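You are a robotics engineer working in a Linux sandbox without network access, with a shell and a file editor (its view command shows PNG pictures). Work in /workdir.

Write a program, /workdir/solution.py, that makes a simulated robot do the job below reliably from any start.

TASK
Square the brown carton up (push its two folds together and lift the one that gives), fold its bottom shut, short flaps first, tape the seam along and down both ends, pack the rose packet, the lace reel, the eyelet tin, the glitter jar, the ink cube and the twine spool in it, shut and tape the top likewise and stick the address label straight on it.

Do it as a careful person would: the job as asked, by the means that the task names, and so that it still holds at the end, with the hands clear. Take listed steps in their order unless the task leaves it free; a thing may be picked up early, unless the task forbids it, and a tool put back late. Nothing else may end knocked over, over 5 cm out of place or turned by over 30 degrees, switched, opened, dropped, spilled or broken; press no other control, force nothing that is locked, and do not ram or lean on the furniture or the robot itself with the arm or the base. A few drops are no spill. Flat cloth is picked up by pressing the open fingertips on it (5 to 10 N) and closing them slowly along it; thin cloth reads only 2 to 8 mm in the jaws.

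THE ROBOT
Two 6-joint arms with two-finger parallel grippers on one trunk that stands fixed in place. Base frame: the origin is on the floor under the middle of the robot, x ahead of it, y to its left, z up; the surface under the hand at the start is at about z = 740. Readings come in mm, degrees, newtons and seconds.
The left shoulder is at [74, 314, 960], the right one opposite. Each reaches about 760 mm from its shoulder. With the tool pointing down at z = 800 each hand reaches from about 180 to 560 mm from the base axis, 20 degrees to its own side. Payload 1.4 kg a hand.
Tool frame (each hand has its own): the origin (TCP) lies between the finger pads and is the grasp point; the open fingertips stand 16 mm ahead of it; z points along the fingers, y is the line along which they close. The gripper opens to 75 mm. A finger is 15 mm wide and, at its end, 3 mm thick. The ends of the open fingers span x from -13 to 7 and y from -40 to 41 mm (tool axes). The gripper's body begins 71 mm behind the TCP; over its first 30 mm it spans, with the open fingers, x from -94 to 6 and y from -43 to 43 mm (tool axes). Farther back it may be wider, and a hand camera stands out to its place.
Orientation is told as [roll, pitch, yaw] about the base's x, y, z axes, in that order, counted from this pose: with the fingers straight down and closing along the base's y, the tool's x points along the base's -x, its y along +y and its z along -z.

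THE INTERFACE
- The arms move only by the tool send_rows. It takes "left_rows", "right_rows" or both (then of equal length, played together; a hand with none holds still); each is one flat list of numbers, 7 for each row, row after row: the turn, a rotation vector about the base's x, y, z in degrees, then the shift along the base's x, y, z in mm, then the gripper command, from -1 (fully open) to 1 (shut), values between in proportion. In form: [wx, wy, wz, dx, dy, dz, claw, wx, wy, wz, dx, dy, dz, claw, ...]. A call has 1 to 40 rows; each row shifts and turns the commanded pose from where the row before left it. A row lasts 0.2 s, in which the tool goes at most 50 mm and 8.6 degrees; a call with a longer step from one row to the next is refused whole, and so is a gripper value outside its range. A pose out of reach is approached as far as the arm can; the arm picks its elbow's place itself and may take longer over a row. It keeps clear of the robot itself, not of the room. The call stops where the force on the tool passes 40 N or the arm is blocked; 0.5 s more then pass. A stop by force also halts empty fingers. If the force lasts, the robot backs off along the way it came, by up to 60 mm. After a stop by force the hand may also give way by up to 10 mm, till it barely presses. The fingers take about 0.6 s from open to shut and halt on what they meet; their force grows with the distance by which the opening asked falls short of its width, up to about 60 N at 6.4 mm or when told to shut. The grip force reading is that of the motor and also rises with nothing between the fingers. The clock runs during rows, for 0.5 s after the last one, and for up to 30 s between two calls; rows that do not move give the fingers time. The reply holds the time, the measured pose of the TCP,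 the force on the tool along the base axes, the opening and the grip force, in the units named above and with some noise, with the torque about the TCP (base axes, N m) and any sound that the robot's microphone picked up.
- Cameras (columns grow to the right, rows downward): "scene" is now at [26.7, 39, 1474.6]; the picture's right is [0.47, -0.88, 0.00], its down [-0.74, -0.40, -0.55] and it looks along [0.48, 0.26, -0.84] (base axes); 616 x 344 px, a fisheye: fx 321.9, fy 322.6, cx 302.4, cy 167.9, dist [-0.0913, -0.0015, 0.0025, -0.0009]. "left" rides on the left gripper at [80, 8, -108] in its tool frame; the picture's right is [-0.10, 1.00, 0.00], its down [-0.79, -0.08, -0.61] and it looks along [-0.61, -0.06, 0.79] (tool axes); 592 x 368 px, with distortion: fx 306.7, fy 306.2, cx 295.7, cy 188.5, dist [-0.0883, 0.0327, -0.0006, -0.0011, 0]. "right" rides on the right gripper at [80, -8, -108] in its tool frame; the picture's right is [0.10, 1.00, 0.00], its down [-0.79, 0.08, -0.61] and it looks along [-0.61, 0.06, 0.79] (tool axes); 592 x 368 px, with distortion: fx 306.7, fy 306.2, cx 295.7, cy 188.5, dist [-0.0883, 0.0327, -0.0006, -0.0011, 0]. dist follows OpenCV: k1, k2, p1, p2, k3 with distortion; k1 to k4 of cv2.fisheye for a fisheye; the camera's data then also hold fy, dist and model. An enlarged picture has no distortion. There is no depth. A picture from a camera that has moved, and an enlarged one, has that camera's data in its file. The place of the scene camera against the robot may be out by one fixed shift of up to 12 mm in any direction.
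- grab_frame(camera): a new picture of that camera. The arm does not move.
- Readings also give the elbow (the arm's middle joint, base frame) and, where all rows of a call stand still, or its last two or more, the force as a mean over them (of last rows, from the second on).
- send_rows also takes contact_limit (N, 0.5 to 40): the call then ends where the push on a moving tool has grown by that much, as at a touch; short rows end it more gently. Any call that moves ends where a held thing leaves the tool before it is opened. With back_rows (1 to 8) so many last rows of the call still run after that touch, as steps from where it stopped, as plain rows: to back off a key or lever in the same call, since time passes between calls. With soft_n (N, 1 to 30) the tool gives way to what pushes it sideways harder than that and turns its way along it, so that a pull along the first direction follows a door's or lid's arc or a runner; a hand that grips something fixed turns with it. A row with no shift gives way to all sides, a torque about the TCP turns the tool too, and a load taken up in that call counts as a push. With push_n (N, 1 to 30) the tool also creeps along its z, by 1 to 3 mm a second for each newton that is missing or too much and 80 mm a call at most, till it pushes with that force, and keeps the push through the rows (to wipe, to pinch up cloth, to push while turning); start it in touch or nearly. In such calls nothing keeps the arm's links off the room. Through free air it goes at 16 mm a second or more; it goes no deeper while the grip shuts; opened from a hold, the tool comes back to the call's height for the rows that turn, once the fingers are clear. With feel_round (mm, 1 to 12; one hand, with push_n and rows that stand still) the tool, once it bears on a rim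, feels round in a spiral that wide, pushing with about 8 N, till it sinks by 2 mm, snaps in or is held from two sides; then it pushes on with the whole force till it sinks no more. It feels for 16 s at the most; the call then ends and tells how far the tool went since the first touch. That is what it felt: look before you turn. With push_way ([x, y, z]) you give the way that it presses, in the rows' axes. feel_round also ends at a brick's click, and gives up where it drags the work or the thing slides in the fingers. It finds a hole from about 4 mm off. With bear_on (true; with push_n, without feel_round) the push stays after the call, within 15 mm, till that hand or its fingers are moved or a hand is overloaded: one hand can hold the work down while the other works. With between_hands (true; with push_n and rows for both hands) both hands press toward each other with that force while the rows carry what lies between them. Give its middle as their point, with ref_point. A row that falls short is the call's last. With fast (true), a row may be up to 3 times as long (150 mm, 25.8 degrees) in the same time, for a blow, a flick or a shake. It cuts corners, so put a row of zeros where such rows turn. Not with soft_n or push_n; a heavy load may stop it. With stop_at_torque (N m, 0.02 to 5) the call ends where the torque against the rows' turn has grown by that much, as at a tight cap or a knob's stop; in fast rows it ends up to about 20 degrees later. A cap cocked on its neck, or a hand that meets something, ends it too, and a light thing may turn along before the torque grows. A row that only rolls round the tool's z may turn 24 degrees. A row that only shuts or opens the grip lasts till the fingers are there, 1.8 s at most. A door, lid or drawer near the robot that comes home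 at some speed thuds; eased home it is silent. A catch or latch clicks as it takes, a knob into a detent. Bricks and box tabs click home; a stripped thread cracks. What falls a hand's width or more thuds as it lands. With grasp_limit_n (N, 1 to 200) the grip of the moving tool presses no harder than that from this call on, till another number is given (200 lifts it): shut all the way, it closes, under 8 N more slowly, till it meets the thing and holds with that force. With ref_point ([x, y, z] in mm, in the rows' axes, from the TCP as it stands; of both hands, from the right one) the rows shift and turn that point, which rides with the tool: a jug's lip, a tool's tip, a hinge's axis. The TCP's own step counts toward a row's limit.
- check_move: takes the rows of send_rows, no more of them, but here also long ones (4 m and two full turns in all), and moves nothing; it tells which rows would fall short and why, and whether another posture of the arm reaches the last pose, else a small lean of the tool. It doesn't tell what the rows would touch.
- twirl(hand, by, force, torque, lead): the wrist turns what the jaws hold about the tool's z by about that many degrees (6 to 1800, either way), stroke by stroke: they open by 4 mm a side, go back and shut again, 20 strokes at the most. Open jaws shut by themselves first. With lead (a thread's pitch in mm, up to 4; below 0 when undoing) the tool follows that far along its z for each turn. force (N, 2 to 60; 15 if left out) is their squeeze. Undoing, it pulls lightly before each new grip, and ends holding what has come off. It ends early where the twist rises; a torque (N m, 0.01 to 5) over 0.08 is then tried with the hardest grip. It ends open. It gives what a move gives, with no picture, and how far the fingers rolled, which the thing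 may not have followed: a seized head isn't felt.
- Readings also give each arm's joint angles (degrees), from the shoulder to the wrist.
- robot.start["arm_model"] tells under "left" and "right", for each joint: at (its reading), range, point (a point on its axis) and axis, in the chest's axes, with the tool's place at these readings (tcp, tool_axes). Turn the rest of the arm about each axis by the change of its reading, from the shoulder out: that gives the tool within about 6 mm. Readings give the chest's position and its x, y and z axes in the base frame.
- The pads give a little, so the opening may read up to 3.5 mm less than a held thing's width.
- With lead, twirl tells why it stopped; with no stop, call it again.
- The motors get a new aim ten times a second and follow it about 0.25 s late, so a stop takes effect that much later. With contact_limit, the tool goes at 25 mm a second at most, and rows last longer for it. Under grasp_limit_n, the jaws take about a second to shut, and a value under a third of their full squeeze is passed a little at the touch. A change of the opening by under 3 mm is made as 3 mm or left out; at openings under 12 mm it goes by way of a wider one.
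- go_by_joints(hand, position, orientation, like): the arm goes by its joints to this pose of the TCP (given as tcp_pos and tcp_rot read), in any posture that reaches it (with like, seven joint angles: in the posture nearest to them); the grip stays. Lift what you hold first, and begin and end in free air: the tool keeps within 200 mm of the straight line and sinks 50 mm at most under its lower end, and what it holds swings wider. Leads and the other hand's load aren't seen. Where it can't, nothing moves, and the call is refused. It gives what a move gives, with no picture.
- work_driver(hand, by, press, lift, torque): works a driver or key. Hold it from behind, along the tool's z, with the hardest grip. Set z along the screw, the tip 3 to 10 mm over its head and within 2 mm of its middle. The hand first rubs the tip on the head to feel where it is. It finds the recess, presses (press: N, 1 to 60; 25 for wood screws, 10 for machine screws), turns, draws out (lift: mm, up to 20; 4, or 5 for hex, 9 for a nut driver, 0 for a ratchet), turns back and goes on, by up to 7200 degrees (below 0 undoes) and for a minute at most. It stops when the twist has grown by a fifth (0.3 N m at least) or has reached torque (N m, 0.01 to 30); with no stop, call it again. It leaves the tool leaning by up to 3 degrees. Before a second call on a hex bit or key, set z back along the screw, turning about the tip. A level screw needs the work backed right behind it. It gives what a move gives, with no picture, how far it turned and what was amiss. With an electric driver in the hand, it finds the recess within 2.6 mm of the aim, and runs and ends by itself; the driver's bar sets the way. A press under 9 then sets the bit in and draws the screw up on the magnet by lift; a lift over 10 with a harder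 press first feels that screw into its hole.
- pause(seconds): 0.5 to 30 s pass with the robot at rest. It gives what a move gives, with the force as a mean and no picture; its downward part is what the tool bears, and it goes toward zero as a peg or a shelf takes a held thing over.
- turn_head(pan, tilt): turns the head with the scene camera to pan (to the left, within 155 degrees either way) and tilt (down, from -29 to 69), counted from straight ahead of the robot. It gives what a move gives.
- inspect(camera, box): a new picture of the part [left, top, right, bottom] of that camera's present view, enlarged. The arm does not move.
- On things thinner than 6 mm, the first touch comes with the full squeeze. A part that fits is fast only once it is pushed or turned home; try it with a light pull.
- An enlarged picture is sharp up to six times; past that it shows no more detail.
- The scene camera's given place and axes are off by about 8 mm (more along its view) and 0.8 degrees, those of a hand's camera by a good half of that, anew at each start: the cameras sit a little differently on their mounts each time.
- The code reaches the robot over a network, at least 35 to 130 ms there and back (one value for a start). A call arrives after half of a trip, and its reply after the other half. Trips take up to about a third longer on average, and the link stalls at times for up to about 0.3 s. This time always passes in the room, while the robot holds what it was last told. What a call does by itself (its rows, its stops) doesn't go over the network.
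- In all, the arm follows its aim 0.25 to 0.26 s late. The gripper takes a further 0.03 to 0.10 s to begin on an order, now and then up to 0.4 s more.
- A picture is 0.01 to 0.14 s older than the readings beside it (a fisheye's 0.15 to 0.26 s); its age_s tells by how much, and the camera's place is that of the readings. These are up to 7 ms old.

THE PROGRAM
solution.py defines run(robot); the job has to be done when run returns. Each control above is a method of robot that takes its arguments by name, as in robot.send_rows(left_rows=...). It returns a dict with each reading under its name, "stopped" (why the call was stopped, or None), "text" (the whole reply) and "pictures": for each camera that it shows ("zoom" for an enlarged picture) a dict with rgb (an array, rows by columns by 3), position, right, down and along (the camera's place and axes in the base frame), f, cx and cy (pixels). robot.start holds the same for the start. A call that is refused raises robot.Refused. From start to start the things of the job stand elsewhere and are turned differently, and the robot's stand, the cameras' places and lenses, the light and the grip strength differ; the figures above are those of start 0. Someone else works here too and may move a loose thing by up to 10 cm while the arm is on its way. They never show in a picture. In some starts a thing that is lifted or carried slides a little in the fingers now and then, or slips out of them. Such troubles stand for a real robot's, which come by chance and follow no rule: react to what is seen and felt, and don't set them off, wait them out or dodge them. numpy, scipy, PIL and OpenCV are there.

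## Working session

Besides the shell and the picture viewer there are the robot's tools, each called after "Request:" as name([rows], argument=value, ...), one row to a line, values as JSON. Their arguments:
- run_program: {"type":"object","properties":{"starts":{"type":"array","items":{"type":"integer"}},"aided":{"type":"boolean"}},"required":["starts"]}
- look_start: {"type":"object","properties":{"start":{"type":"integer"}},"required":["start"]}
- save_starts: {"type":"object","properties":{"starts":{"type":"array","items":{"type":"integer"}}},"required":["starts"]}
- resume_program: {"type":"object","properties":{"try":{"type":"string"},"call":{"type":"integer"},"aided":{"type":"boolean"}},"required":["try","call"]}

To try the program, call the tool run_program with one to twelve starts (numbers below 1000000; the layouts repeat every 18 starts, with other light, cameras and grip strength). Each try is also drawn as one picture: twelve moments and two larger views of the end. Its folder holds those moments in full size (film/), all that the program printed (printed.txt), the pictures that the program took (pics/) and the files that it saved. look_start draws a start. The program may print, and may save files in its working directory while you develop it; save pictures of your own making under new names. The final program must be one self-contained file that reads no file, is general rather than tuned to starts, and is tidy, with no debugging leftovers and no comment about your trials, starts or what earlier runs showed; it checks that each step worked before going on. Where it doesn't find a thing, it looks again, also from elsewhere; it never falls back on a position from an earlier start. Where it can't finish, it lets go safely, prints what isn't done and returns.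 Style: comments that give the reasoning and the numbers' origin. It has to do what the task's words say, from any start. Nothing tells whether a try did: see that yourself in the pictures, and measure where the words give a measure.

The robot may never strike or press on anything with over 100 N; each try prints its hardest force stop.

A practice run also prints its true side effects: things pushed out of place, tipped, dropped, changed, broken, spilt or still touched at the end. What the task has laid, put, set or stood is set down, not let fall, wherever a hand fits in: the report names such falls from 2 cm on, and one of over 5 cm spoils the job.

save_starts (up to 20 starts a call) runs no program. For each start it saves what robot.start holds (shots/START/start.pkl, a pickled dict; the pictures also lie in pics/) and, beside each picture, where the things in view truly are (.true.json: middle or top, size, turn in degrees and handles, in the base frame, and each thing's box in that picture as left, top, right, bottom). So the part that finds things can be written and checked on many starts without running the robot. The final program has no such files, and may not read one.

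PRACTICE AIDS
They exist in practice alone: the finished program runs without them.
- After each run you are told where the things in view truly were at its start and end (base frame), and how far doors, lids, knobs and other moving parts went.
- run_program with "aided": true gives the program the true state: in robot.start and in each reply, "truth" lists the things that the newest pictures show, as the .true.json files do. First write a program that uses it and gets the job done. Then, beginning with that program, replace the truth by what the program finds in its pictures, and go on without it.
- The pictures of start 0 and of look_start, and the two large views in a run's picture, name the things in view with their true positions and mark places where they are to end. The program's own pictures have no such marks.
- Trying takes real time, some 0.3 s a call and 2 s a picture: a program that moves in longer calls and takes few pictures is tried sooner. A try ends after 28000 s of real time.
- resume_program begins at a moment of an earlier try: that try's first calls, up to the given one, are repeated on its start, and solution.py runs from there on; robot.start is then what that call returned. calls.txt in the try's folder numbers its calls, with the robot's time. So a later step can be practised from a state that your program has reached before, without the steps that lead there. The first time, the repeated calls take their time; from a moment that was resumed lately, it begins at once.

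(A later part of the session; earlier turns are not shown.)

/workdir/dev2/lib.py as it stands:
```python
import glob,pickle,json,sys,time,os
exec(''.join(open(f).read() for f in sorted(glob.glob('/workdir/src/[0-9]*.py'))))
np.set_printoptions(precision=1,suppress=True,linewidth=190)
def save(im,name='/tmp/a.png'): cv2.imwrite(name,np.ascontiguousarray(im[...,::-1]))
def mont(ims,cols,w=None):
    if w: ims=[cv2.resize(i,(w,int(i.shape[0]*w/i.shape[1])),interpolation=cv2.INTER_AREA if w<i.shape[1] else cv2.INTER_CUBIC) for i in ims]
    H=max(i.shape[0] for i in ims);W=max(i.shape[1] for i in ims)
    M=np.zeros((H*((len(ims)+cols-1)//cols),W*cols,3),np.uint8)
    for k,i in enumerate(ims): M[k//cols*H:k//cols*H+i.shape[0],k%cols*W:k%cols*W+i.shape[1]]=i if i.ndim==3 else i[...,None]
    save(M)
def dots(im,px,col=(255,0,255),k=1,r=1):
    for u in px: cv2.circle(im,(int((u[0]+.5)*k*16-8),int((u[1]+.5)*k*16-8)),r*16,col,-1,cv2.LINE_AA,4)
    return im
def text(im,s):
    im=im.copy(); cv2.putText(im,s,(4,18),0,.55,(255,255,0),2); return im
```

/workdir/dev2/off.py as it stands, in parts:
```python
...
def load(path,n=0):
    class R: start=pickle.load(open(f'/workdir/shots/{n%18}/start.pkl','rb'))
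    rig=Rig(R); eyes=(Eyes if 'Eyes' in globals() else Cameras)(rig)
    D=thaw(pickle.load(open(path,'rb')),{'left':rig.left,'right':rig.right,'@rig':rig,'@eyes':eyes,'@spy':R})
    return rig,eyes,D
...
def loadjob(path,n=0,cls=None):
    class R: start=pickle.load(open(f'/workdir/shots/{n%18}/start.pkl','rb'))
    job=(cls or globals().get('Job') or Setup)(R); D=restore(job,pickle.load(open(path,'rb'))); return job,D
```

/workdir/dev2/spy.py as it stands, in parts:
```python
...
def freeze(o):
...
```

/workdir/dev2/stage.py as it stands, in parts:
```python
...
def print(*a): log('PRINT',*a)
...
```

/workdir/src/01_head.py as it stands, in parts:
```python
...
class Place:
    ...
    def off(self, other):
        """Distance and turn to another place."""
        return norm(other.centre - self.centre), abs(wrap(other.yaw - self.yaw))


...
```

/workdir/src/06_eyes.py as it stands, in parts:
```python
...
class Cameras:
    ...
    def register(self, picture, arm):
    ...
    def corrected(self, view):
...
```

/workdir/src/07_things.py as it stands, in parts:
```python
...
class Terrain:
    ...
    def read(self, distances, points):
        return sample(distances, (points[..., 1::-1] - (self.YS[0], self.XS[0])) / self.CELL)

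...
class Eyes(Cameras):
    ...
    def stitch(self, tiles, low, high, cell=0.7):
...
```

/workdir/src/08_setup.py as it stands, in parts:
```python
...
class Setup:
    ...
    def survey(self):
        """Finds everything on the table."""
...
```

```bash
cd /workdir; cat src/13_pack.py; sed -n 1,110p src/06_eyes.py
```

```text
# ------------------------------------------------------------------- turning over, packing

FLOOR = TABLE + 2 * BOARD
GRAVITY_CENTRE = 66.0                 # above the bottom of the open carton, from its plates' areas


# The short flaps will sweep both ends of the box, so everything goes across its middle: four things
# on the floor and two on top of them.  For each: u (to the right) and v (away from the robot) where
# it is set down, the height above the floor that it stands at, and how the hand has to lean there
# (to the right, and away) to get its camera and its wrist between the flaps.  The hand cannot get
# to the long walls, so the first two are then pushed there, to the v that is given last.
PLACES = {"twine spool": (0, 6, -2, 5, 6, 62), "rose packet": (3, -12, 0, 7, 1, -59),
          "glitter jar": (-10, 3, -1, 2, 6, None), "ink cube": (36, 9, 0, 20, 8, None),
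          "eyelet tin": (-4, 33, 36, 2, 13, None), "lace reel": (-4, -33, 36, 4, -10, None)}


class Packing(Taping):
    """Turns the carton right way up and fills it."""

    def quarter_turn(self):
        """Tips the carton away from the robot, squeezed between the two hands' shut fingertips.

        They hold it at its centre of gravity, so their friction is enough for it to follow as they
        twist by 77 degrees; the table does the rest.  Returns where the hands left that centre.
        """
        rig, place, height = self.rig, self.seam(), LENGTH / 2 + BOARD
        # Of the spots that are held: u, and how far ahead the edge is that the carton tips over.
        along, ahead = (self.off_middle(), GRAVITY_CENTRE) if self.carton.on_end else (0, height)
        inward = {arm: -arm.side * place.v for arm in rig.arms}
        spots = {arm: place(along, 0, TABLE) - (WIDTH / 2 + BOARD + 1) * way for arm, way in inward.items()}

        def aim(arm, u, z, twist, out=0, force=0):
            return Aim(spots[arm] + u * place.u + z * EZ - out * inward[arm],
                       turn(place.v, twist) @ leaning(inward[arm], 48, -place.u)).pushing(force * inward[arm])

        def both(*stages, **options):
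            rig.follow({arm: [aim(arm, *stage) for stage in stages] for arm in rig.arms}, **options)

        for arm in rig.arms:
            rig.travel(arm, aim(arm, 0, height + 15, -55, 28), 0)
        both((0, height, -55, 8))
        rig.settle(*rig.arms, within=1.5)
        both((0, height, -55), (0, height, -55, -2, 3), step=3, rest=1)
        for arm, way in inward.items():
            spots[arm] = spots[arm] + way * ((arm.pose.tip - spots[arm]) @ way)
        both((0, height, -55, 0, 15), step=4, rest=1)
        summit = np.degrees(np.arctan2(ahead, height))
        both(*[(-angle / 2.5, 8 + ahead * sin(min(angle, summit)) + height * cos(min(angle, summit)), angle - 55, 0, 15)
               for angle in (0, 15, 30, 45, 60, 77)], step=6)
        self.mark("turned")
        both((-22, ahead + 27, 22, 0, 15), (0, ahead + 2, 22, 0, 15), step=4, rest=1)
        self.mark("landed")
        if max((arm.lag @ way for arm, way in inward.items())) > 12:
            raise Trouble("the carton slipped from between the hands")
        both((0, ahead + 2, 22), (0, ahead + 2, 22, 10), step=4)
        both((0, ahead + 30, 0, 40))
        return place(along, 0, 0)

    def off_middle(self):
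        """Where the centre of gravity lies along u when the carton stands on end."""
        return (LONG_WALL + BOARD) / 2 - GRAVITY_CENTRE

    def turn_over(self):
        """Bottom up and right way up, the carton has the same outline; only the tape tells which it is."""
        held = self.carton.place.centre
        for _ in range(5):
            place, corner = Place(held, self.seam().yaw), self.carton.corner
            shut = Carton(place, corner=corner, short=(90, 90), long=(90, 90))
            self.see_carton(["corner"], [shut, shut.but(place=Place(place(-self.off_middle(), 0, 0), place.yaw), on_end=True)])
            if not self.carton.on_end and self.taped_share() < 0.5:
                self.note_carton(Carton(self.carton.place, corner=self.carton.corner, shut_below=True))
                return self.see_carton(["corner"])
            held = self.quarter_turn()
        raise Trouble("the carton does not turn over")

    def crosswise(self):
        """The carton's place with u to the right."""
        return Place(self.carton.place.centre, -90 + wrap(self.carton.place.yaw + 90, 180))

    def way_in(self, aim):
        """Aims from above the flaps down to near one in the box.  High up, the hand must lean to reach."""
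        outward, box = unit(at_height(aim.tip - self.left.points[0], 0)), self.crosswise()
        # It comes in a little aside, so that neither its camera nor its back can land on a flap.
        near = aim.shifted(30 * EZ + np.interp((aim.tip - box.centre) @ box.u, (36, 60), (11, -6)) * box.u)
        return [Aim(at_height(near.tip + share * (box.centre - near.tip), TABLE + z), turn(np.cross(outward, EZ), lean) @ aim.axes)
                for z, lean, share in ((235, 16, 0.5), (165, 5, 0.3), (115, 0, 0))] + [near]

    def box_axes(self, lean, roll):
        u = self.crosswise().u
        return turn(u, roll) @ leaning(u, lean)

    def in_box(self, grasp):
        """The aim that sets a held thing on its place, tilted as far as the hand leans otherwise than it did."""
        box, thing = self.crosswise(), grasp.thing
        u, v, height, lean, roll, _ = PLACES[thing.name]
        upright = grasp.at(Place(ZERO, box.yaw - grasp.yaw), 0)
        rotation = self.box_axes(lean, roll) @ upright.axes.T
        foot = box(u, v, FLOOR + height + thing.size[0] / 2 * norm(rotation[:2, 2]))
        return Aim(foot + rotation @ upright.tip, rotation @ upright.axes)

    def take_for_packing(self, thing):
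        """Picks a thing up with a lean that suits its place in the box."""
        def tilt(grasp):
            return abs(grasp.pitch - PLACES[thing.name][3])

        box = self.crosswise()
        round_carton = [Block(box(200, 0, TABLE), box.axes, (LENGTH / 2 + 255, 190, 50))]
        for _ in range(6):
            grasps = [grasp for grasp in self.grasps(self.left, thing, thing.place) if tilt(grasp) < 17]
            if not grasps and not self.move_aside(thing, round_carton):
                break
            if grasps and self.pick(grasp := min(grasps, key=lambda grasp: tilt(grasp) // 5)):
                return grasp
        raise Trouble(f"the left hand gets no hold on the {thing.name}")

    def set_in_box(self, thing):
        """Leaves the hand in the box, above the thing, and returns the aim at which it let go."""
        rig, arm = self.rig, self.left
        grasp = self.take_for_packing(thing)
        self.see_carton(park=False)
        aim = self.in_box(grasp)
        way = self.way_in(aim)
        rig.travel(arm, way[0])
        self.check_hold(grasp)
        rig.move(arm, *way[1:3], step=15)
        rig.settle(arm, within=1.5)
        rig.move(arm, way[3], aim.shifted(12 * EZ), step=8)
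        rig.move(arm, aim.shifted(-EZ), step=3)
        self.mark("set")
        rig.grip(arm, thing.size[1] + 6)
        arm.release()
        self.note(thing, None)
        rig.move(arm, aim.shifted(22 * EZ), way[3], step=8)
        return aim

    def pushes(self, thing, u, v):
        """Pairs of aims between which the shut fingers push a thing from a spot to its place in the box:
        with their sloping backs to a wall, and with their flat sides out of the right flap's way."""
        def touching(point, u, v):
            axes = self.box_axes(np.interp(u + point[0], (-20, 29, 60, 85), (0, 18, 36, 44)), np.interp(v, (-58, -30, -4, 16, 56), (-17, -2, 0, 10, 20)))
            return Aim(self.crosswise()(u, v, FLOOR + top) - axes @ point, axes)

        goal, _, height, _, _, wall = PLACES[thing.name]
        (length, width, _), top, pairs = thing.size / 2, height + thing.height, []
        if wall and abs(wall) - abs(v) > 5:
            side = np.sign(wall)
            pairs.append([touching(vec(-3, 7 * side, -11), u, at - side * width) for at in (v - 6 * side, wall + 2 * side)])
        elif u + length > LENGTH / 2 - np.sqrt(FLAP**2 - (SHORT_WALL - BOARD / 2 - top)**2):
            pairs.append([touching(vec(6, 0, -11), at + length, np.clip(v, -54, 54)) for at in (u + 9, goal)])
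        return pairs

    def push(self, start, end, inside):
        """Makes one such push, and leaves the hand above where it ended."""
        rig, arm, way = self.rig, self.left, self.way_in(start)
        if not inside:
            rig.travel(arm, way[0], 0)
            rig.move(arm, *way[1:3], step=15)
        if arm.jaws:
            rig.grip(arm, 0)
        rig.move(arm, way[3], start.shifted(16 * EZ), start, step=8)
        rig.move(arm, end, step=4)
        rig.settle(arm, within=1.5)
        self.mark("pushed")
        clear = end.shifted(6 * EZ + 5 * unit(start.tip - end.tip))
        rig.move(arm, clear, self.way_in(clear)[3], step=8)
        return clear

    def see_in_box(self, thing):
        """A thing's u and v in the box, or None.  The near flap hides it from the scene camera."""
        for v, roll in ((20, 20), (-15, 5)):                     # what glares from one side may not from another
            box = self.crosswise()
            self.rig.travel(self.left, Aim(box(-30, v, TABLE + 240), turn(box.u, roll) @ leaning(heading(box.yaw + 15), 20 - roll)), FULL_OPEN)
            view = self.eyes.take(self.left)
            found = self.eyes.find(view, thing, box.centre, 100, base=FLOOR + PLACES[thing.name][2])
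            self.packed(thing, view, found)
            self.see_carton()
            if found:
                return tuple((found.centre - self.carton.place.centre) @ self.crosswise().axes)[:2]
        return None

    def pack(self, thing):
        # Nearer than for taping, so that the hand reaches into the carton upright.
        station = vec(max(345, self.rig.terrain.near_edge + 65), max(self.work[1], -25), 0)
        spot = None
        for _ in range(3):
            self.bring(90, station, 2)                           # pushing may have shifted it
            last = None
            if thing.place:
                last, spot = self.set_in_box(thing), PLACES[thing.name][:2]
            for start, end in self.pushes(thing, *spot) if spot else ():
                last = self.push(start, end, inside=last is not None)
            if last:
                self.rig.move(self.left, *self.way_in(last)[::-1], step=20)
            spot = self.see_in_box(thing)
            if spot is None:
                print(f"The {thing.name} was let go in the carton, but does not show upright there.")
            if spot is None or not self.pushes(thing, *spot):
                return

    def packed(self, *a):
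        pass


# -------------------------------------------------------------------------------- cameras

HEAD = dict(pan=-4, tilt=60)          # the fisheye then takes in the whole table
CARTON_TINT = vec(0.39, 0.17)         # of the board, less that of the table in the same picture
TIP_CORNERS = vec((5.7, -39.6, 0), (5.7, 39.6, 0))     # of the open fingers, on the camera's side


def flat_outline(eye=vec(0, 0, 5000)):
    """Points (u, v, z) round the flat carton as seen from `eye`, and their outward normals."""
    fold = WIDTH - LENGTH / 2                           # where the two upper walls meet
    far, long, short = LENGTH / 2 + WIDTH, LONG_WALL / 2 + FLAP, SHORT_WALL / 2 + FLAP
    low, high = TABLE + 2 * BOARD, TABLE + 13.5         # the layers gape by 2 degrees
    left, right = -LENGTH / 2 + FLAP_SLIT, far - FLAP_SLIT
    lines = [((-LENGTH / 2, -42, low), (-LENGTH / 2, 42, low), -EX), ((far, -45, high), (far, 45, high), EX)]
    for s in (-1, 1):
        lines += [((fold + 8, s * long, high), (right - 5, s * long, high), s * EY),
                  ((right, s * 58, high), (right, s * (long - 5), high), EX),
                  ((left, s * 55, low), (left, s * (short - 5), low), -EX),
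                  ((left, s * short, low), (fold - 8, s * short, high), s * EY)]
    points, normals = [], []
    for a, b, normal in lines:
        for point in np.linspace(a, b, int(norm(vec(*a) - b) / 8))[1:]:
            # On the left half the long flap below sticks out, unless the short one hides it.
            below = vec(point[0], normal[1] * long, TABLE + BOARD)
            spread = [(p - eye) @ normal / (eye[2] - p[2]) for p in (point, below)]
            points.append(below if normal[1] and point[0] < fold and spread[1] > spread[0] else point)
            normals.append(normal)
    return np.array(points), np.array(normals)


def outline_misses(view, place, edges):
    """Pixels by which the model's outline misses the edges that were found."""
    outline, found, across = edges
    return ((view.pixels(place.centre + outline @ place.axes.T) - found) * across).sum(1)


def across_edges(view, points, tangents, normals):
    """Where model edge points fall in a picture, and the outward direction there."""
    pixels = view.pixels(points)
    along = unit(view.pixels(points + tangents) - pixels + 1e-9)
    across = along[:, ::-1] * vec(-1, 1)
    outward = ((view.pixels(points + normals) - pixels) * across).sum(1)
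    return pixels, across * np.where(outward < 0, -1, 1)[:, None]


def profiles(image, pixels, across, steps):
    """The image along short lines across edges, each the mean of three such lines."""
    lines = pixels[:, None] + steps[:, None] * across[:, None]
    along = (across[:, ::-1] * vec(-1, 1))[:, None]
    return sum(sample(image, lines + k * along) for k in (-1.5, 0, 1.5)) / 3


def steepest(slopes, steps, reach):
    """Offset and height of the highest peak of each row, favouring those near the middle."""
    best = np.clip(np.argmax(slopes * np.exp(-(steps / reach)**2 / 2), 1), 1, len(steps) - 2)
    a, b, c = (slopes[np.arange(len(best)), best + k] for k in (-1, 0, 1))
    part = np.clip((a - c) / (2 * np.minimum(a - 2 * b + c, -1e-6)), -1, 1)
    return steps[best] + part * (steps[1] - steps[0]), b


class Cameras:
    """Takes pictures and puts them in their true places; finds those places to begin with."""

    def __init__(self, rig):
        self.rig = rig
        self.errors = {name: np.zeros(6) for name in ("scene", "left", "right")}   # shift, turn
        self.table_hues = {}
        self.latest = {}              # each camera's last whole picture, for aiming zooms

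    def take(self, arm=None, around=None):
        """A picture from the scene camera or a hand's, enlarged round some points if given."""
        name, robot = arm.name if arm else "scene", self.rig.robot
        if around is None or arm or name not in self.latest:
            self.latest[name] = self.register(robot.grab_frame(camera=name)["pictures"][name], arm)
        whole = self.corrected(self.latest[name])
        if around is None:
            return whole
        pixels = whole.pixels(np.array(around))
        low = np.clip(pixels.min(0), 0, whole.size - 30)
        high = np.clip(pixels.max(0), low + 29, whole.size - 1)
        box = [int(side) for side in (*low, *high)]
        return self.corrected(self.register(robot.inspect(camera=name, box=box)["pictures"]["zoom"], arm))

    def register(self, picture, arm):
        view = View(picture)
        view.camera, view.arm = arm.name if arm else "scene", arm
        view.as_read = view.position, view.axes
        if arm:
            view.reading, view.load = arm.reading, arm.load
            view.tool = arm.chain(arm.reading, as_read=True)[:2]
        return view

    def corrected(self, view):
        view, error = copy.copy(view), self.errors[view.camera]
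        position, axes = view.as_read
        if view.arm is None:
            view.position, view.axes = position + error[:3], spin(error[3:]) @ axes
        else:
            arm, (read_tip, read_axes) = view.arm, view.tool
            tip, tool = arm.chain(view.reading + arm.error(view.load))[:2]
            view.position = tip + tool @ (read_axes.T @ (position - read_tip) + error[:3])
            view.axes = tool @ spin(error[3:]) @ read_axes.T @ axes
        return view

    def learn_table(self, views, points):
        """The table is the greenest thing that many of these points on it show."""
        hues = np.concatenate([hue(sample(view.rgb, view.pixels(points[view.shows(points)]))) for view in views])
        self.table_hues[views[0].camera] = np.median(hues[hues[:, 0] < np.percentile(hues[:, 0], 25) + 0.06], 0)
```

```bash
cd /workdir; sed -n 110,175p src/06_eyes.py; cat src/04_view.py; cat dev2/p1.py dev2/off.py; ls runs | tail -30
```

```text
        self.table_hues[views[0].camera] = np.median(hues[hues[:, 0] < np.percentile(hues[:, 0], 25) + 0.06], 0)

    def hues(self, view, rgb):
        """Hues in which the table is zero, so that a camera's colour cast and gain drop out."""
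        return hue(rgb) - self.table_hues[view.camera]

    def is_table(self, view, rgb):
        return norm(self.hues(view, rgb)[..., :2]) < 0.12

    def is_board(self, view, rgb):
        return norm(self.hues(view, rgb)[..., :2] - CARTON_TINT) < 0.2

    def plan_view(self, view, xs, ys, z=TABLE):
        """The picture laid out on a level plane: rows follow xs, columns ys."""
        points = grid(xs, ys, [z])[:, :, 0]
        return sample(view.rgb, view.pixels(points)) * view.shows(points, 1)[..., None]

    def find_flat_carton(self):
        """Slides and turns a rectangle over the board-coloured part of the table."""
        view = self.take()
        xs, ys = np.arange(0, 900, 4.0), np.arange(-800, 700, 4.0)
        if "scene" not in self.table_hues:
            spots = grid(np.arange(300, 620, 10), np.arange(-500, 360, 10), [TABLE])
            self.learn_table([view], spots.reshape(-1, 3))
        board = self.is_board(view, self.plan_view(view, xs, ys, TABLE + 8))
        cells = grid(np.arange(-280, 281, 4), np.arange(-280, 281, 4))
        half = vec(LENGTH + WIDTH, LONG_WALL + 2 * FLAP) / 2
        best = (0, None)
        for yaw in range(-178, 0, 2):                   # the bottom flaps face the robot
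            beyond = (np.abs(cells @ Place(ZERO, yaw).axes[:2, :2]) - half).max(-1)
            pattern = np.select([beyond < 0, beyond < 25], [1, -1]) / (beyond < 0).sum()
            scores = cv2.filter2D(board.astype(np.float32), -1, pattern.astype(np.float32),
                                  borderType=cv2.BORDER_CONSTANT)
            i, j = np.unravel_index(scores.argmax(), scores.shape)
            if scores[i, j] > best[0]:
                best = scores[i, j], Place(vec(xs[i], ys[j], 0) - heading(yaw) * WIDTH / 2, yaw)
        if best[0] < 0.6:
            raise Trouble("no flat carton is to be seen")
        return best[1]

    def flat_edges(self, view, place, reach):
        """Outline points of the flat carton, the pixels where they show, and the normals there."""
        outline, normals = flat_outline((view.position - place.centre) @ place.axes)
        points, normals = place.centre + outline @ place.axes.T, normals @ place.axes.T
        pixels, across = across_edges(view, points, np.cross(normals, EZ), normals)
        steps = np.arange(-reach - 2, reach + 2.1, 0.5)
        colours = profiles(view.rgb.astype(np.float32), pixels, across, steps)
        brown = colours[..., 0] - np.exp(self.table_hues[view.camera][0]) * colours[..., 1]
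        offsets, _ = steepest(-gaussian_filter1d(brown, 2, order=1), steps, reach)
        found = pixels + offsets[:, None] * across
        sides = profiles(view.rgb.astype(np.float32), found, across, vec(-4, 7))
        good = (view.shows(points, 10) & (np.abs(offsets) < reach)
                & self.is_board(view, sides[:, 0]) & self.is_table(view, sides[:, 1]))
        return outline[good], found[good], across[good]

    def viewpoints(self, arm, place, count):
        """Postures, as unlike as can be, in which a hand's camera sees much of the flat carton."""
        lens = self.register(self.rig.robot.start["pictures"][arm.name], None)
        start_tip, start_axes = read_pose(self.rig.robot.start, arm)
        start_tip = start_tip + TIP_AHEAD * start_axes[:, 2]
        outline, normals = flat_outline()
        outline = place.centre + outline @ place.axes.T
        random = np.random.default_rng(1)
        postures = random.uniform((-20, -20, 40, -10, 35, -105), (85, 70, 150, 80, 145, 105), (20000, 6))
        tips, axes = arm.chain(postures)[:2]
        near = (axes[:, 2, 2] < -0.4) & (tips[:, 2] < 1020) & (tips[:, 0] > 220) & (tips[:, 2] > 840)


# ------------------------------------------------------------------------------- pictures

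def sample(image, pixels):
    flat = np.clip(pixels.reshape(-1, 2), -9999, 9999).astype(np.float32)
    padded = np.resize(flat, (1 + len(flat) // 1000, 1000, 2))       # remap wants a small grid
    values = cv2.remap(image, padded, None, cv2.INTER_LINEAR, borderMode=cv2.BORDER_REPLICATE)
    return values.reshape(-1, *image.shape[2:])[:len(flat)].reshape(pixels.shape[:-1] + image.shape[2:])


def hue(rgb):
    """Logarithms of red to green and of green to blue, which shade leaves alone, and of green."""
    logs = np.log(rgb.astype(np.float32) + 4)
    return np.concatenate([logs[..., :2] - logs[..., 1:], logs[..., 1:2]], -1)


def fit(residuals, values, spreads, scale, start=None, rounds=3):
    """Robust Gauss-Newton.  Values are drawn to `start` (or zero) as their spreads allow."""
    start = np.zeros(len(values)) if start is None else start
    for _ in range(rounds):
        r = residuals(values)
        slopes = np.array([(residuals(values + 1e-3 * nudge) - r) / 1e-3
                           for nudge in np.diag(spreads)]).T
        weights = 1 / (1 + (r / scale)**2)**2 / scale**2
        values = values - spreads * np.linalg.solve(
            slopes.T @ (slopes * weights[:, None]) + np.eye(len(values)),
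            slopes.T @ (weights * r) + (values - start) / spreads)
    return values


class View:
    """A picture with its camera's lens and pose (axes: right, down, along)."""

    def __init__(self, picture):
        self.rgb = np.asarray(picture["rgb"])
        self.position = vec(*picture["position"])
        u, _, v = np.linalg.svd(np.c_[picture["right"], picture["down"], picture["along"]])
        self.axes = u @ v
        self.focal = vec(picture["f"], picture.get("fy", picture["f"]))
        self.middle = vec(picture["cx"], picture["cy"])
        self.fisheye = picture.get("model") == "fisheye"
        self.bends = np.array(picture.get("dist", [0] * 5), float)
        self.size = vec(*self.rgb.shape[1::-1])

    def moved(self, rotation, shift):
        """The same picture after the camera's pose has been put through a rigid motion."""
        view = copy.copy(self)
        view.position, view.axes = rotation @ self.position + shift, rotation @ self.axes
        return view

    def nudged(self, values):
        """The same picture with the camera shifted, and turned where it stands."""
        view = copy.copy(self)
        view.position, view.axes = self.position + values[:3], spin(values[3:]) @ self.axes
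        return view

    def pixels(self, points):
        local = (points - self.position) @ self.axes
        depth = np.maximum(local[..., 2], 0.4 * norm(local))   # keeps far-out points off the picture
        x, y, k = local[..., 0] / depth, local[..., 1] / depth, self.bends
        r2 = x * x + y * y
        if self.fisheye:
            t = np.arctan(np.sqrt(r2))
            gain = t * np.polyval([k[3], k[2], k[1], k[0], 1], t * t) / (np.sqrt(r2) + 1e-12)
            x, y = x * gain, y * gain
        else:
            gain = np.polyval([k[4], k[1], k[0], 1], r2)
            x, y = (x * gain + 2 * k[2] * x * y + k[3] * (r2 + 2 * x * x),
                    y * gain + 2 * k[3] * x * y + k[2] * (r2 + 2 * y * y))
        return np.stack([x, y], -1) * self.focal + self.middle

    def rays(self, pixels):
        points = ((np.asarray(pixels, float) - self.middle) / self.focal).reshape(-1, 1, 2)
        if self.fisheye:
            points = cv2.fisheye.undistortPoints(points, np.eye(3), self.bends)
        elif self.bends.any():
            points = cv2.undistortPointsIter(points, np.eye(3), self.bends, None, None, (3, 20, 1e-7))
        return unit(np.c_[points.reshape(-1, 2), np.ones(len(points))] @ self.axes.T)

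    def shows(self, points, border=5):
        pixels = self.pixels(points)
        ahead = unit(points - self.position) @ self.axes[:, 2] > 0.45
        return ahead & ((pixels > border) & (pixels < self.size - 1 - border)).all(-1)
exec(open('/workdir/dev2/off.py').read())
def surveyed(n,cls):
    k=sorted(glob.glob(f'/workdir/runs/*_start{n}/k_find.pkl'))
    if k and os.path.exists(os.path.dirname(k[-1])+'/survey.pkl'):
        job,D=loadjob(k[-1],n,cls); S=thaw(pickle.load(open(os.path.dirname(k[-1])+'/survey.pkl','rb')),{})
        job.rig.park=lambda *a:None; job.eyes.survey=lambda:S; job.survey(); return job
    f=glob.glob(f'/workdir/runs/05[45]_start{n}/D.pkl')
    if f: job,D=loadjob(f[0],n,cls); S=job.view; S.arm=None
    else:
        rig,eyes,D=load(f'/workdir/dev2/S/S{n}.pkl',n); job=cls(rig.robot); eyes=job.eyes; eyes.corrected=lambda v:v; eyes.latest['scene']=D['whole']
        eyes.learn_table([D['whole']],grid(np.arange(300,620,10),np.arange(-500,360,10),[TABLE]).reshape(-1,3)); S=eyes.stitch(D['tiles'],(170,-820),(830,570)); job.carton=Carton(D['place'],True,2)
    for a in job.rig.arms: a.reading=PARKED.copy(); a.aim=None; a.aim=a.pose
    job.rig.park=lambda *a:None; job.eyes.survey=lambda:S; job.note_carton(job.carton); job.survey(); return job
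class Fake(Squaring):
    def pick(s,g): s.ev.append('%s:%s%d'%(g.thing.name[-3:],g.arm.name[0],g.pitch)); return True
    def put(s,g,p): s.note(g.thing,p)
    def still_there(s,*a): return True
    def look_for(s,t): pass
    def plan_turn(s,t):
        r=super().plan_turn(t); s.ev.append('TURN'+(str((r[0].name,r[2].centre[:2].round(),round(r[2].yaw))) if r else 'none')); return r
    def drag(s,arm,a,b,plan,f):
        s.ev.append('DRAG%s%d(%.0f,%.0f)'%(arm.name[0],plan[2],*a.off(b)))
        if f>6: s.note_carton(s.carton.but(place=b))
    def see_flat_carton(s): return s.carton.place
def draw(job):
    k=2.2; xs,ys=np.arange(800,150,-k),np.arange(600,-500,-k); im=job.eyes.plan_view(job.view,xs,ys).copy(); P=lambda p:(int((600-p[1])/k),int((800-p[0])/k))
    def box(b,c): cv2.polylines(im,[np.array([P(b.centre+b.axes@(b.half*(a,d,0))) for a,d in((-1,-1),(1,-1),(1,1),(-1,1))])],True,c,1)
    for b in job.keep_out()[4:]: box(b,(255,0,0))
    for t in job.items:
        for b in t.blocks(): box(b,(0,0,255))
        cv2.putText(im,t.name[-3:],P(t.place.centre+[0,25,0]),0,.4,(255,255,255))
    return im
if __name__=='__main__':
    ims=[]
    for n in map(int,sys.argv[1:]):
        job=surveyed(n,Fake); job.ev=[]; job.rig.travel=job.rig.grip=job.rig.move=lambda *a,**k:None; t=time.time()
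        try: job.make_room()
        except Trouble as e: job.ev.append(str(e))
        later=[(i.name[-3:],[g.pitch for g in job.grasps(job.left,i,i.place)][:1]) for i in job.items]
        print(n,job.flat_place.centre[:2],job.work[1].round(),' '.join(job.ev),'%.0fs'%(time.time()-t),' '.join(f'{a}{b}' for a,b in later),flush=True); ims.append(text(draw(job),str(n)))
    mont(ims,3)
exec(open('/workdir/dev2/lib.py').read())
_src=open('/workdir/dev2/spy.py').read().replace("_out = open('out.txt', 'w')","_out=sys.stdout"); exec(_src)
def load(path,n=0):
    class R: start=pickle.load(open(f'/workdir/shots/{n%18}/start.pkl','rb'))
    rig=Rig(R); eyes=(Eyes if 'Eyes' in globals() else Cameras)(rig)
    D=thaw(pickle.load(open(path,'rb')),{'left':rig.left,'right':rig.right,'@rig':rig,'@eyes':eyes,'@spy':R})
    return rig,eyes,D
def ring(place):
    o,n=flat_outline(); return place.centre+((o+n*25)*[1,1,0]+TABLE*EZ)@place.axes.T
NAMES=['rose packet','lace reel','eyelet tin','glitter jar','ink cube','twine spool']
def truth_map(t,place):
    "maps true xy/yaw into my frame, given the carton in both"
    d=place.yaw-t['yaw']; return lambda o,key='centre': Place(place.centre+turn(EZ,d)@(at_height(np.ravel(o[key]),0)-at_height(t['centre'],0)),o.get('yaw',0)+d)
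def loadjob(path,n=0,cls=None):
    class R: start=pickle.load(open(f'/workdir/shots/{n%18}/start.pkl','rb'))
    job=(cls or globals().get('Job') or Setup)(R); D=restore(job,pickle.load(open(path,'rb'))); return job,D
076_start7
077_start7
078_start7
079_start7
080_start1
080_start2
081_start3
081_start4
082_start3
083_start3
084_start3
085_start3
086_start3
087_start3
088_start14
088_start5
089_start22
089_start26
090_start29
090_start40
091_start20
091_start21
091_start24
091_start25
091_start27
091_start28
091_start30
091_start31
091_start33
091_start34
```

```bash
cd /workdir; cat dev2/s1.py dev2/stage.py dev2/mk.py; cat dev2/lg
```

```text
NAMES=['find','room','square','bottom','over','spool','packet','jar','cube','tin','reel','top','gun','label']
def show(j):
    j.rig.park(); c=j.carton; v=j.eyes.take(around=[c.place(a,b,z) for a in(-170,170) for b in(-130,130) for z in (TABLE,c.top)]); cv2.imwrite(f'z{j.rig.robot.n:03d}.png',v.rgb[...,::-1])
def run(robot):
    play(robot,lambda j:[(n,lambda j,f=f:f()) for n,(_,f) in zip(NAMES,j.steps())]+[('show',show)]+MORE)
MORE=[]
TRIES=2
ABBR=lambda n:''.join(w[0] for w in n.split()[2:])
_follow=Rig.follow
def follow(s,paths,**k):
    try: return _follow(s,paths,**k)
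    finally:
        if VERBOSE[0]: log('    f',s.robot.n,*[f'{a.name[0]} {a.aim.tip} F{a.aim.force} lag{a.lag} read{vec(*s.reply[a.name+"_wrist_force"]).round()} w{a.width}' for a in paths],*s.sounds[follow.n:]); follow.n=len(s.sounds)
follow.n=0; Rig.follow=follow; VERBOSE=[False]
def loud(f):
    def g(j):
        VERBOSE[0]=True
        try: f(j)
        finally: VERBOSE[0]=False
    return g
class Dev(TOP):
    pics=0
    def mark(s,word):
        spy=s.rig.robot
        if not spy.truth: log('  @',word,spy.n); return
        r=spy.grab_frame(camera='scene'); cv2.imwrite(f'm{spy.n:03d}_{word}.png',r['pictures']['scene']['rgb'][...,::-1]); c=spy.now.get('brown carton')
        log('  @',word,spy.n,'t%.0f'%spy.clock,*((c['centre'],c['yaw'],c['tilt']) if c else ()),*['%s=%g'%(ABBR(k),t['now']) for k,t in spy.now.items() if k.startswith('brown carton') and 'now' in t and abs(t['now'])>2 and k[13:]!='back wall'],
            *[f'| {a.name[0]} {a.lag} F{vec(*s.rig.reply[a.name+"_wrist_force"]).round()} w{a.width}' for a in s.rig.arms if np.abs(a.joints-PARKED).max()>6])
    def see_flat_carton(s):
        p=super().see_flat_carton(); log('  flat',p.centre[:2],round(p.yaw,1),s.rig.robot.now.get('brown carton',{}).get('centre')); return p
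    def see_carton(s,*a,**k):
        expected=s.carton
        try: c=super().see_carton(*a,**k)
        finally:
            if hasattr(s.eyes,'seen'):
                v,px,good=s.eyes.seen; im=v.rgb.copy()
                for p,g in zip(px,good): cv2.circle(im,(int(p[0]+.5),int(p[1]+.5)),1,(0,255,255) if g else (255,0,0),-1)
                cv2.imwrite(f'c{s.rig.robot.n:03d}.png',im[...,::-1]); pickle.dump(freeze(dict(view=v,expected=expected,a=a,hues=s.eyes.table_hues,q=[x.reading for x in s.rig.arms])),open(f'c{s.rig.robot.n:03d}.pkl','wb')); del s.eyes.seen
        log('  see',s.rig.robot.n,c.place.centre[:2],'%.1f corner %.1f'%(c.place.yaw,c.corner),vec(*c.short),vec(*c.long),'on end'*c.on_end,'score %.2f'%s.eyes.score,'off %.0f %.0f'%expected.place.off(c.place)); s.mark('seen'); return c
    def pick(s,g):
        ok=super().pick(g); log('  pick',g.thing.name,g.arm.name,g.pitch,ok,g.arm.width,'score %.2f'%s.eyes.score,s.rig.robot.n); return ok
    def attempt(s,step,*a,**k):
        r=super().attempt(step,*a,tries=TRIES); log(' ok',step.__name__,s.rig.robot.n,'t%.0f'%s.rig.robot.clock); return r
    def withdraw(s):
        log(*[l.strip()[19:60] for l in traceback.format_exc().splitlines() if l.startswith('  File')][1:]); s.mark('trouble'); super().withdraw()
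    def still_there(s,arm,thing):
        old=thing.place; ok=super().still_there(arm,thing)
        if not ok or thing is s.gun: log('  still',thing.name,ok,'score %.2f'%s.eyes.score,'off %.0f %.0f'%old.off(thing.place))
        return ok
    def survey(s):
        super().survey(); pickle.dump(freeze(s.view),open('survey.pkl','wb'))
    def taped_share(s):
        r=super().taped_share(); log('  tape share %.2f'%r,'rips',s.rig.heard('rip')); return r
    def put(s,g,p): super().put(g,p); log('  put',p.centre[:2])
    def drag(s,arm,a,b,*k): log('  drag',a.centre[:2],round(a.yaw,1),b.centre[:2],round(b.yaw,1),k); loud(lambda j:TOP.drag(s,arm,a,b,*k))(s)
def print(*a): log('PRINT',*a)
def checkpoint(job,name):
    drop=lambda d,*k:{a:b for a,b in d.items() if a not in k}
    e=drop(vars(job.eyes),'seen'); e['latest']={}
    S=dict(job=drop(vars(job),'views','view'),rig=drop(vars(job.rig),'reply'),eyes=e,arms=[vars(a) for a in job.rig.arms],n=job.rig.robot.n,name=name,truth=job.rig.robot.truth)
    pickle.dump(freeze(S),open(f'k_{name}.pkl','wb')); log('==',name,'call',S['n'],'t%.0f'%job.rig.robot.clock)
def play(robot,stages):
    spy=Spy(robot); job=Dev(spy); t0=time.time(); first=0
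    if STATE: import zlib; D=restore(job,pickle.loads(zlib.decompress(base64.b64decode(STATE)))); spy.n=D['n']
    stages=stages(job)
    if STATE:
        first=[k for k,_ in stages].index(FIRST) if FIRST else [k for k,_ in stages].index(D['name'])+1
    try:
        for name,f in stages[first:]:
            f(job); checkpoint(job,name)
            if name==LAST: break
    except Exception: log('\n'.join([l[:200] for l in traceback.format_exc().splitlines() if l.startswith('  File') or not l.startswith(' ')][-6:])); job.mark('fail'); checkpoint(job,'fail')
    log('real %.0f'%(time.time()-t0))
def _look(s,word):
    v=s.eyes.take(s.right); n=s.rig.robot.n; cv2.imwrite(f'h{n:03d}_{word}.png',v.rgb[...,::-1]); t=s.rig.robot.now.get('red tape gun')
    pickle.dump(freeze(dict(view=v,pose=s.right.pose,gun=t,hues=s.eyes.table_hues)),open(f'h{n:03d}.pkl','wb'))
    log('  look',word,n,'lag',s.right.lag,'w',s.right.width,*((t['centre'],t['handles'],t['yaw'],t['tilt']) if t else ()))
def _rolled(s,grip,u,z,e,F,drift):
    O,G=grip.gun_in(s.right.pose); p=s.seam(); d=(O+G@ROLLER-p(0,0,s.carton.top))@p.axes; r=s.rig
    log('   %3d %6.1f %5.1f %2d %-8s-> u %6.1f v %4.1f z %5.1f e %4.1f'%(r.robot.n,u,z,e,F,*d,np.degrees(np.arcsin(-G[2,0]))),drift,'L',s.left.lag.round(),*[l.split('heard')[1] for l in r.sounds[_rolled.n:]]); _rolled.n=len(r.sounds)
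_rolled.n=0; Dev.look=_look; Dev.rolled=_rolled
def _packed(s,thing,v,found):
    n=s.rig.robot.n; cv2.imwrite(f'p{n:03d}.png',v.rgb[...,::-1]); box=s.crosswise(); T=s.rig.robot.now
    pickle.dump(freeze(dict(view=v,box=box,truth=T,hues=s.eyes.table_hues,name=thing.name)),open(f'p{n:03d}.pkl','wb'))
    c=T.get('brown carton inside'); log('  found',thing.name,n,found and (found.centre-box.centre)@box.axes,'score %.2f'%s.eyes.score)
    if c: o=Place(vec(*(c.get('centre') or c.get('top'))),-90+wrap(c['yaw']+90,180)); log('  truly',*[f"| {i.name[-4:]} {(vec(*T[i.name]['centre'])-o(0,0,FLOOR+i.height/2))@o.axes} {T[i.name]['tilt']}" for i in s.items if i.name in T and norm((T[i.name]['centre']-o.centre)[:2])<130])
Dev.packed=_packed
#!/usr/bin/env python3
"mk.py STAGES.py [last] [run checkpoint]: joins src and the harness into solution.py"
import sys,glob,base64,zlib,re,pickle,py_compile
a=sys.argv[1:]; src=''.join(open(f).read() for f in sorted(glob.glob('/workdir/src/[0-9]*.py')))
top=re.findall(r'^class (\w+)',src,re.M)[-1]; state=''
if len(a)>3:
    raw=open(f'/workdir/runs/{a[2]}/k_{a[3]}.pkl','rb').read(); state=base64.b64encode(zlib.compress(raw)).decode(); print('resume',a[2],'call',dict(pickle.loads(raw)[1])['n'])
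d='/workdir/dev2/'
open('/workdir/solution.py','w').write(src+open(d+'spy.py').read()+f'TOP={top}\nLAST={a[1] if len(a)>1 else None!r}\nSTATE={state!r}\nFIRST={a[4] if len(a)>4 else None!r}\n'+open(d+'stage.py').read()+open(d+'s1.py').read()+(open(d+a[0]).read() if a[0]!='s1.py' else ''))
py_compile.compile('/workdir/solution.py',doraise=True)
#!/bin/bash
grep -v "^    f \|^   [ 0-9][0-9][0-9] \|@ push\|@ seen" /workdir/runs/$1/out.txt | cut -c1-${2:-190}
```

```bash
cd /workdir; ls runs/091_start21 runs/091_start21/pics | head -60; dev2/lg 091_start21; cat dev2/lib.py; cat runs/091_start21/pics/098_zoom.json
```

```text
runs/091_start21:
calls.txt
film
film.png
k_fail.pkl
m079_trouble.png
m088_trouble.png
m089_fail.png
out.txt
pics
printed.txt
solution.py

runs/091_start21/pics:
000_left.json
000_left.png
000_right.json
000_right.png
000_scene.json
000_scene.png
005_scene.json
005_scene.png
006_zoom.json
006_zoom.png
007_zoom.json
007_zoom.png
010_left.json
010_left.png
012_left.json
012_left.png
015_left.json
015_left.png
017_left.json
017_left.png
020_left.json
020_left.png
022_left.json
022_left.png
025_left.json
025_left.png
027_left.json
027_left.png
030_left.json
030_left.png
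032_left.json
032_left.png
035_left.json
035_left.png
037_left.json
037_left.png
040_left.json
040_left.png
042_left.json
042_left.png
046_left.json
046_left.png
050_right.json
050_right.png
053_right.json
053_right.png
 ok calibrate 70 t137
PRINT At 137 s: the address label is not to be seen.
 line 2675, in survey  line 1333, in survey
  @ trouble 79 t137
PRINT At 137 s: the address label is not to be seen.
 line 2675, in survey  line 1333, in survey
  @ trouble 88 t137
  File "solution.py", line 2555, in <lambda>
  File "solution.py", line 2667, in attempt
  File "solution.py", line 1264, in attempt
  File "solution.py", line 2675, in survey
  File "solution.py", line 1333, in survey
<run_path>.Trouble: the address label is not to be seen
  @ fail 89 t137
== fail call 89 t137
real 233
import glob,pickle,json,sys,time,os
exec(''.join(open(f).read() for f in sorted(glob.glob('/workdir/src/[0-9]*.py'))))
np.set_printoptions(precision=1,suppress=True,linewidth=190)
def save(im,name='/tmp/a.png'): cv2.imwrite(name,np.ascontiguousarray(im[...,::-1]))
def mont(ims,cols,w=None):
    if w: ims=[cv2.resize(i,(w,int(i.shape[0]*w/i.shape[1])),interpolation=cv2.INTER_AREA if w<i.shape[1] else cv2.INTER_CUBIC) for i in ims]
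    H=max(i.shape[0] for i in ims);W=max(i.shape[1] for i in ims)
    M=np.zeros((H*((len(ims)+cols-1)//cols),W*cols,3),np.uint8)
    for k,i in enumerate(ims): M[k//cols*H:k//cols*H+i.shape[0],k%cols*W:k%cols*W+i.shape[1]]=i if i.ndim==3 else i[...,None]
    save(M)
def dots(im,px,col=(255,0,255),k=1,r=1):
    for u in px: cv2.circle(im,(int((u[0]+.5)*k*16-8),int((u[1]+.5)*k*16-8)),r*16,col,-1,cv2.LINE_AA,4)
    return im
def text(im,s):
    im=im.copy(); cv2.putText(im,s,(4,18),0,.55,(255,255,0),2); return im
{"position": [31.7, -5.5, 1470.1], "right": [-0.0711, -0.9975, 0.0], "down": [-0.8637, 0.0616, -0.5002], "along": [0.499, -0.0356, -0.8659], "f": 897.1, "cx": -429.0, "cy": 200.7, "age_s": 0.224}
```

```bash
cd /workdir; cat > dev2/d1.py <<'E'
exec(open('/workdir/dev2/off.py').read())
from PIL import Image
def pic(run,n,kind):
    d=json.load(open(f'/workdir/runs/{run}/pics/{n:03d}_{kind}.json')); d['rgb']=np.array(Image.open(f'/workdir/runs/{run}/pics/{n:03d}_{kind}.png').convert('RGB')); return d
if __name__=='__main__':
    job,D=loadjob('runs/091_start21/k_fail.pkl',21,Setup); e=job.eyes
    print(sorted(os.listdir('runs/091_start21/pics'))[-44::2])
    tiles=[e.corrected(e.register(pic('091_start21',n,'zoom'),None)) for n in range(98,106)]
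    e.latest['scene']=e.register(pic('091_start21',5,'scene'),None)
    S=e.stitch(tiles,(170,-820),(830,570)); pickle.dump(freeze(S),open('runs/091_start21/survey.pkl','wb'))
    import shutil; shutil.copy('runs/091_start21/k_fail.pkl','runs/091_start21/k_find.pkl')
    print(e.table_hues,np.exp(e.table_hues['scene'][2]))
    print([(t['name'],t.get('centre')) for t in D['truth']] if isinstance(D['truth'],list) else D['truth'])
    save(S.rgb[::-1,::-1][::2,::2])
E
python3 dev2/d1.py
```

```text
['083_right.json', '085_right.json', '088_scene.json', '089_zoom.json', '090_zoom.json', '091_zoom.json', '092_zoom.json', '093_zoom.json', '094_zoom.json', '095_zoom.json', '096_zoom.json', '097_scene.json', '098_zoom.json', '099_zoom.json', '100_zoom.json', '101_zoom.json', '102_zoom.json', '103_zoom.json', '104_zoom.json', '105_zoom.json', '106_scene.json', '107_scene.json']
{'scene': array([-0.2,  0.2,  5.1], dtype=float32), 'left': array([-0.1,  0.3,  5. ], dtype=float32), 'right': array([0.1, 0.4, 4.8], dtype=float32)} 162.00003
{'brown carton': {'name': 'brown carton', 'centre': [482.0, -10.0, 742.0], 'size': [240.0, 101.0, 4.0], 'yaw': -78.0, 'tilt': 0, 'foot_top_z': [740.0, 743.0]}, 'rose packet': {'name': 'rose packet', 'centre': [644.0, 306.0, 757.0], 'size': [85.0, 52.0, 34.0], 'yaw': -168.0, 'tilt': 0, 'foot_top_z': [740.0, 774.0]}, 'brown carton inside': {'name': 'brown carton inside', 'top': [438.0, -19.0, 828.0], 'size': [228.0, 158.0], 'yaw': -78.0}, 'lace reel': {'name': 'lace reel', 'centre': [320.0, 154.0, 753.0], 'size': [54.0, 54.0, 26.0], 'yaw': 75.0, 'tilt': 0, 'foot_top_z': [740.0, 766.0]}, 'eyelet tin': {'name': 'eyelet tin', 'centre': [519.0, 340.0, 753.0], 'size': [52.0, 52.0, 26.0], 'yaw': 3.0, 'tilt': 0, 'foot_top_z': [740.0, 766.0]}, 'glitter jar':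 {'name': 'glitter jar', 'centre': [536.0, 244.0, 759.0], 'size': [45.0, 45.0, 39.0], 'yaw': 102.0, 'tilt': 0, 'foot_top_z': [740.0, 779.0]}, 'ink cube': {'name': 'ink cube', 'centre': [324.0, 275.0, 752.0], 'size': [50.0, 50.0, 24.0], 'yaw': -83.0, 'tilt': 0, 'foot_top_z': [740.0, 764.0]}, 'twine spool': {'name': 'twine spool', 'centre': [406.0, 250.0, 759.0], 'size': [46.0, 46.0, 38.0], 'yaw': -80.0, 'tilt': 0, 'foot_top_z': [740.0, 778.0]}, 'brown carton left bottom flap': {'name': 'brown carton left bottom flap', 'centre': [386.0, 6.0, 749.0], 'handles': [[358.0, -28.0, 750.0]], 'moves': 'turns', 'axis': [0.21, -0.98, 0.03], 'pivot': [428.0, 15.0, 749.0], 'now': 0.0, 'shut_open': [90.0, 0.0]}, 'brown carton front bottom flap': {'name': 'brown carton front bottom flap', 'centre': [390.0, -30.0, 742.0], 'handles': [[348.0, 1.0, 742.0]], 'moves': 'turns', 'axis': [-0.21, 0.98, 0.0], 'pivot': [432.0, -21.0, 742.0], 'now': 0.0, 'shut_open': [90.0, 0.0]}, 'second stapler arm': {'name': 'second stapler arm', 'centre': [466.0, 435.0, 781.0], 'handles': [[425.0, 438.0, 796.0]], 'moves': 'turns', 'axis': [-0.09, -1.0, 0.0], 'pivot': [524.0, 430.0, 764.0], 'now': -0.0, 'shut_open': [0.0, 9.0]}, 'stapler': {'name': 'stapler', 'centre': [465.0, 435.0, 756.0], 'size': [150.0, 38.0, 32.0], 'yaw': -5.0, 'tilt': 0, 'foot_top_z': [740.0, 772.0]}, 'brown carton back bottom flap': {'name': 'brown carton back bottom flap', 'centre': [426.0, -196.0, 752.0], 'handles': [[400.0, -241.0, 752.0]], 'moves': 'turns', 'axis': [0.21, -0.98, 0.0], 'pivot': [468.0, -187.0, 752.0], 'now': 0.0, 'shut_open': [90.0, 0.0]}, 'brown carton left wall': {'name': 'brown carton left wall', 'centre': [474.0, 24.0, 749.0], 'moves': 'turns', 'axis': [-0.98, -0.21, 0.0], 'pivot': [492.0, -59.0, 750.0], 'now': 2.0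, 'shut_open': [90.0, 0.0]}, 'brown carton back wall': {'name': 'brown carton back wall', 'centre': [517.0, -176.0, 752.0], 'moves': 'turns', 'axis': [-0.98, -0.21, 0.0], 'pivot': [542.0, -293.0, 750.0], 'now': 178.0, 'shut_open': [90.0, 0.0]}, 'brown carton left top flap': {'name': 'brown carton left top flap', 'centre': [562.0, 43.0, 749.0], 'handles': [[596.0, 51.0, 749.0]], 'moves': 'turns', 'axis': [-0.21, 0.98, -0.03], 'pivot': [520.0, 34.0, 749.0], 'now': 0.0, 'shut_open': [90.0, 0.0]}, 'brown carton front top flap': {'name': 'brown carton front top flap', 'centre': [573.0, 10.0, 742.0], 'handles': [[607.0, 17.0, 742.0]], 'moves': 'turns', 'axis': [0.21, -0.98, 0.0], 'pivot': [531.0, 1.0, 742.0], 'now': 0.0, 'shut_open': [90.0, 0.0]}, 'address label': {'name': 'address label', 'centre': [724.0, -234.0, 815.0], 'size': [76.0, 114.0, 0.0], 'yaw': -86.0, 'tilt': 0, 'foot_top_z': [814.0, 816.0]}, 'parcel tape roll': {'name': 'parcel tape roll', 'centre': [485.0, -640.0, 764.0], 'size': [104.0, 104.0, 48.0], 'yaw': -90.0, 'tilt': 0, 'foot_top_z': [740.0, 788.0]}, 'brown carton back top flap': {'name': 'brown carton back top flap', 'centre': [609.0, -156.0, 752.0], 'handles': [[643.0, -149.0, 752.0]], 'moves': 'turns', 'axis': [-0.21, 0.98, 0.0], 'pivot': [567.0, -165.0, 752.0], 'now': 0.0, 'shut_open': [90.0, 0.0]}, 'red tape gun': {'name': 'red tape gun', 'centre': [504.0, -427.0, 769.0], 'size': [307.0, 125.0, 58.0], 'yaw': 23.0, 'tilt': 0, 'foot_top_z': [740.0, 798.0], 'handles': [[425.0, -479.0, 769.0]]}, 'brown carton right bottom flap': {'name': 'brown carton right bottom flap', 'centre': [437.0, -229.0, 745.0], 'handles': [[397.0, -210.0, 744.0]], 'moves': 'turns', 'axis': [-0.21, 0.98, -0.03], 'pivot': [479.0, -220.0, 745.0], 'now': -0.0, 'shut_open': [90.0, 0.0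]}, 'label feeder': {'name': 'label feeder', 'centre': [750.0, -232.0, 777.0], 'size': [120.0, 118.0, 75.0], 'yaw': -86.0, 'tilt': 0, 'foot_top_z': [740.0, 815.0]}, 'brown carton right wall': {'name': 'brown carton right wall', 'centre': [525.0, -211.0, 745.0], 'moves': 'turns', 'axis': [-0.98, -0.21, 0.0], 'pivot': [507.0, -127.0, 743.0], 'now': 2.0, 'shut_open': [90.0, 0.0]}, 'brown carton right top flap': {'name': 'brown carton right top flap', 'centre': [613.0, -191.0, 745.0], 'handles': [[647.0, -184.0, 745.0]], 'moves': 'turns', 'axis': [0.21, -0.98, 0.03], 'pivot': [570.0, -201.0, 745.0], 'now': -0.0, 'shut_open': [90.0, 0.0]}}
```

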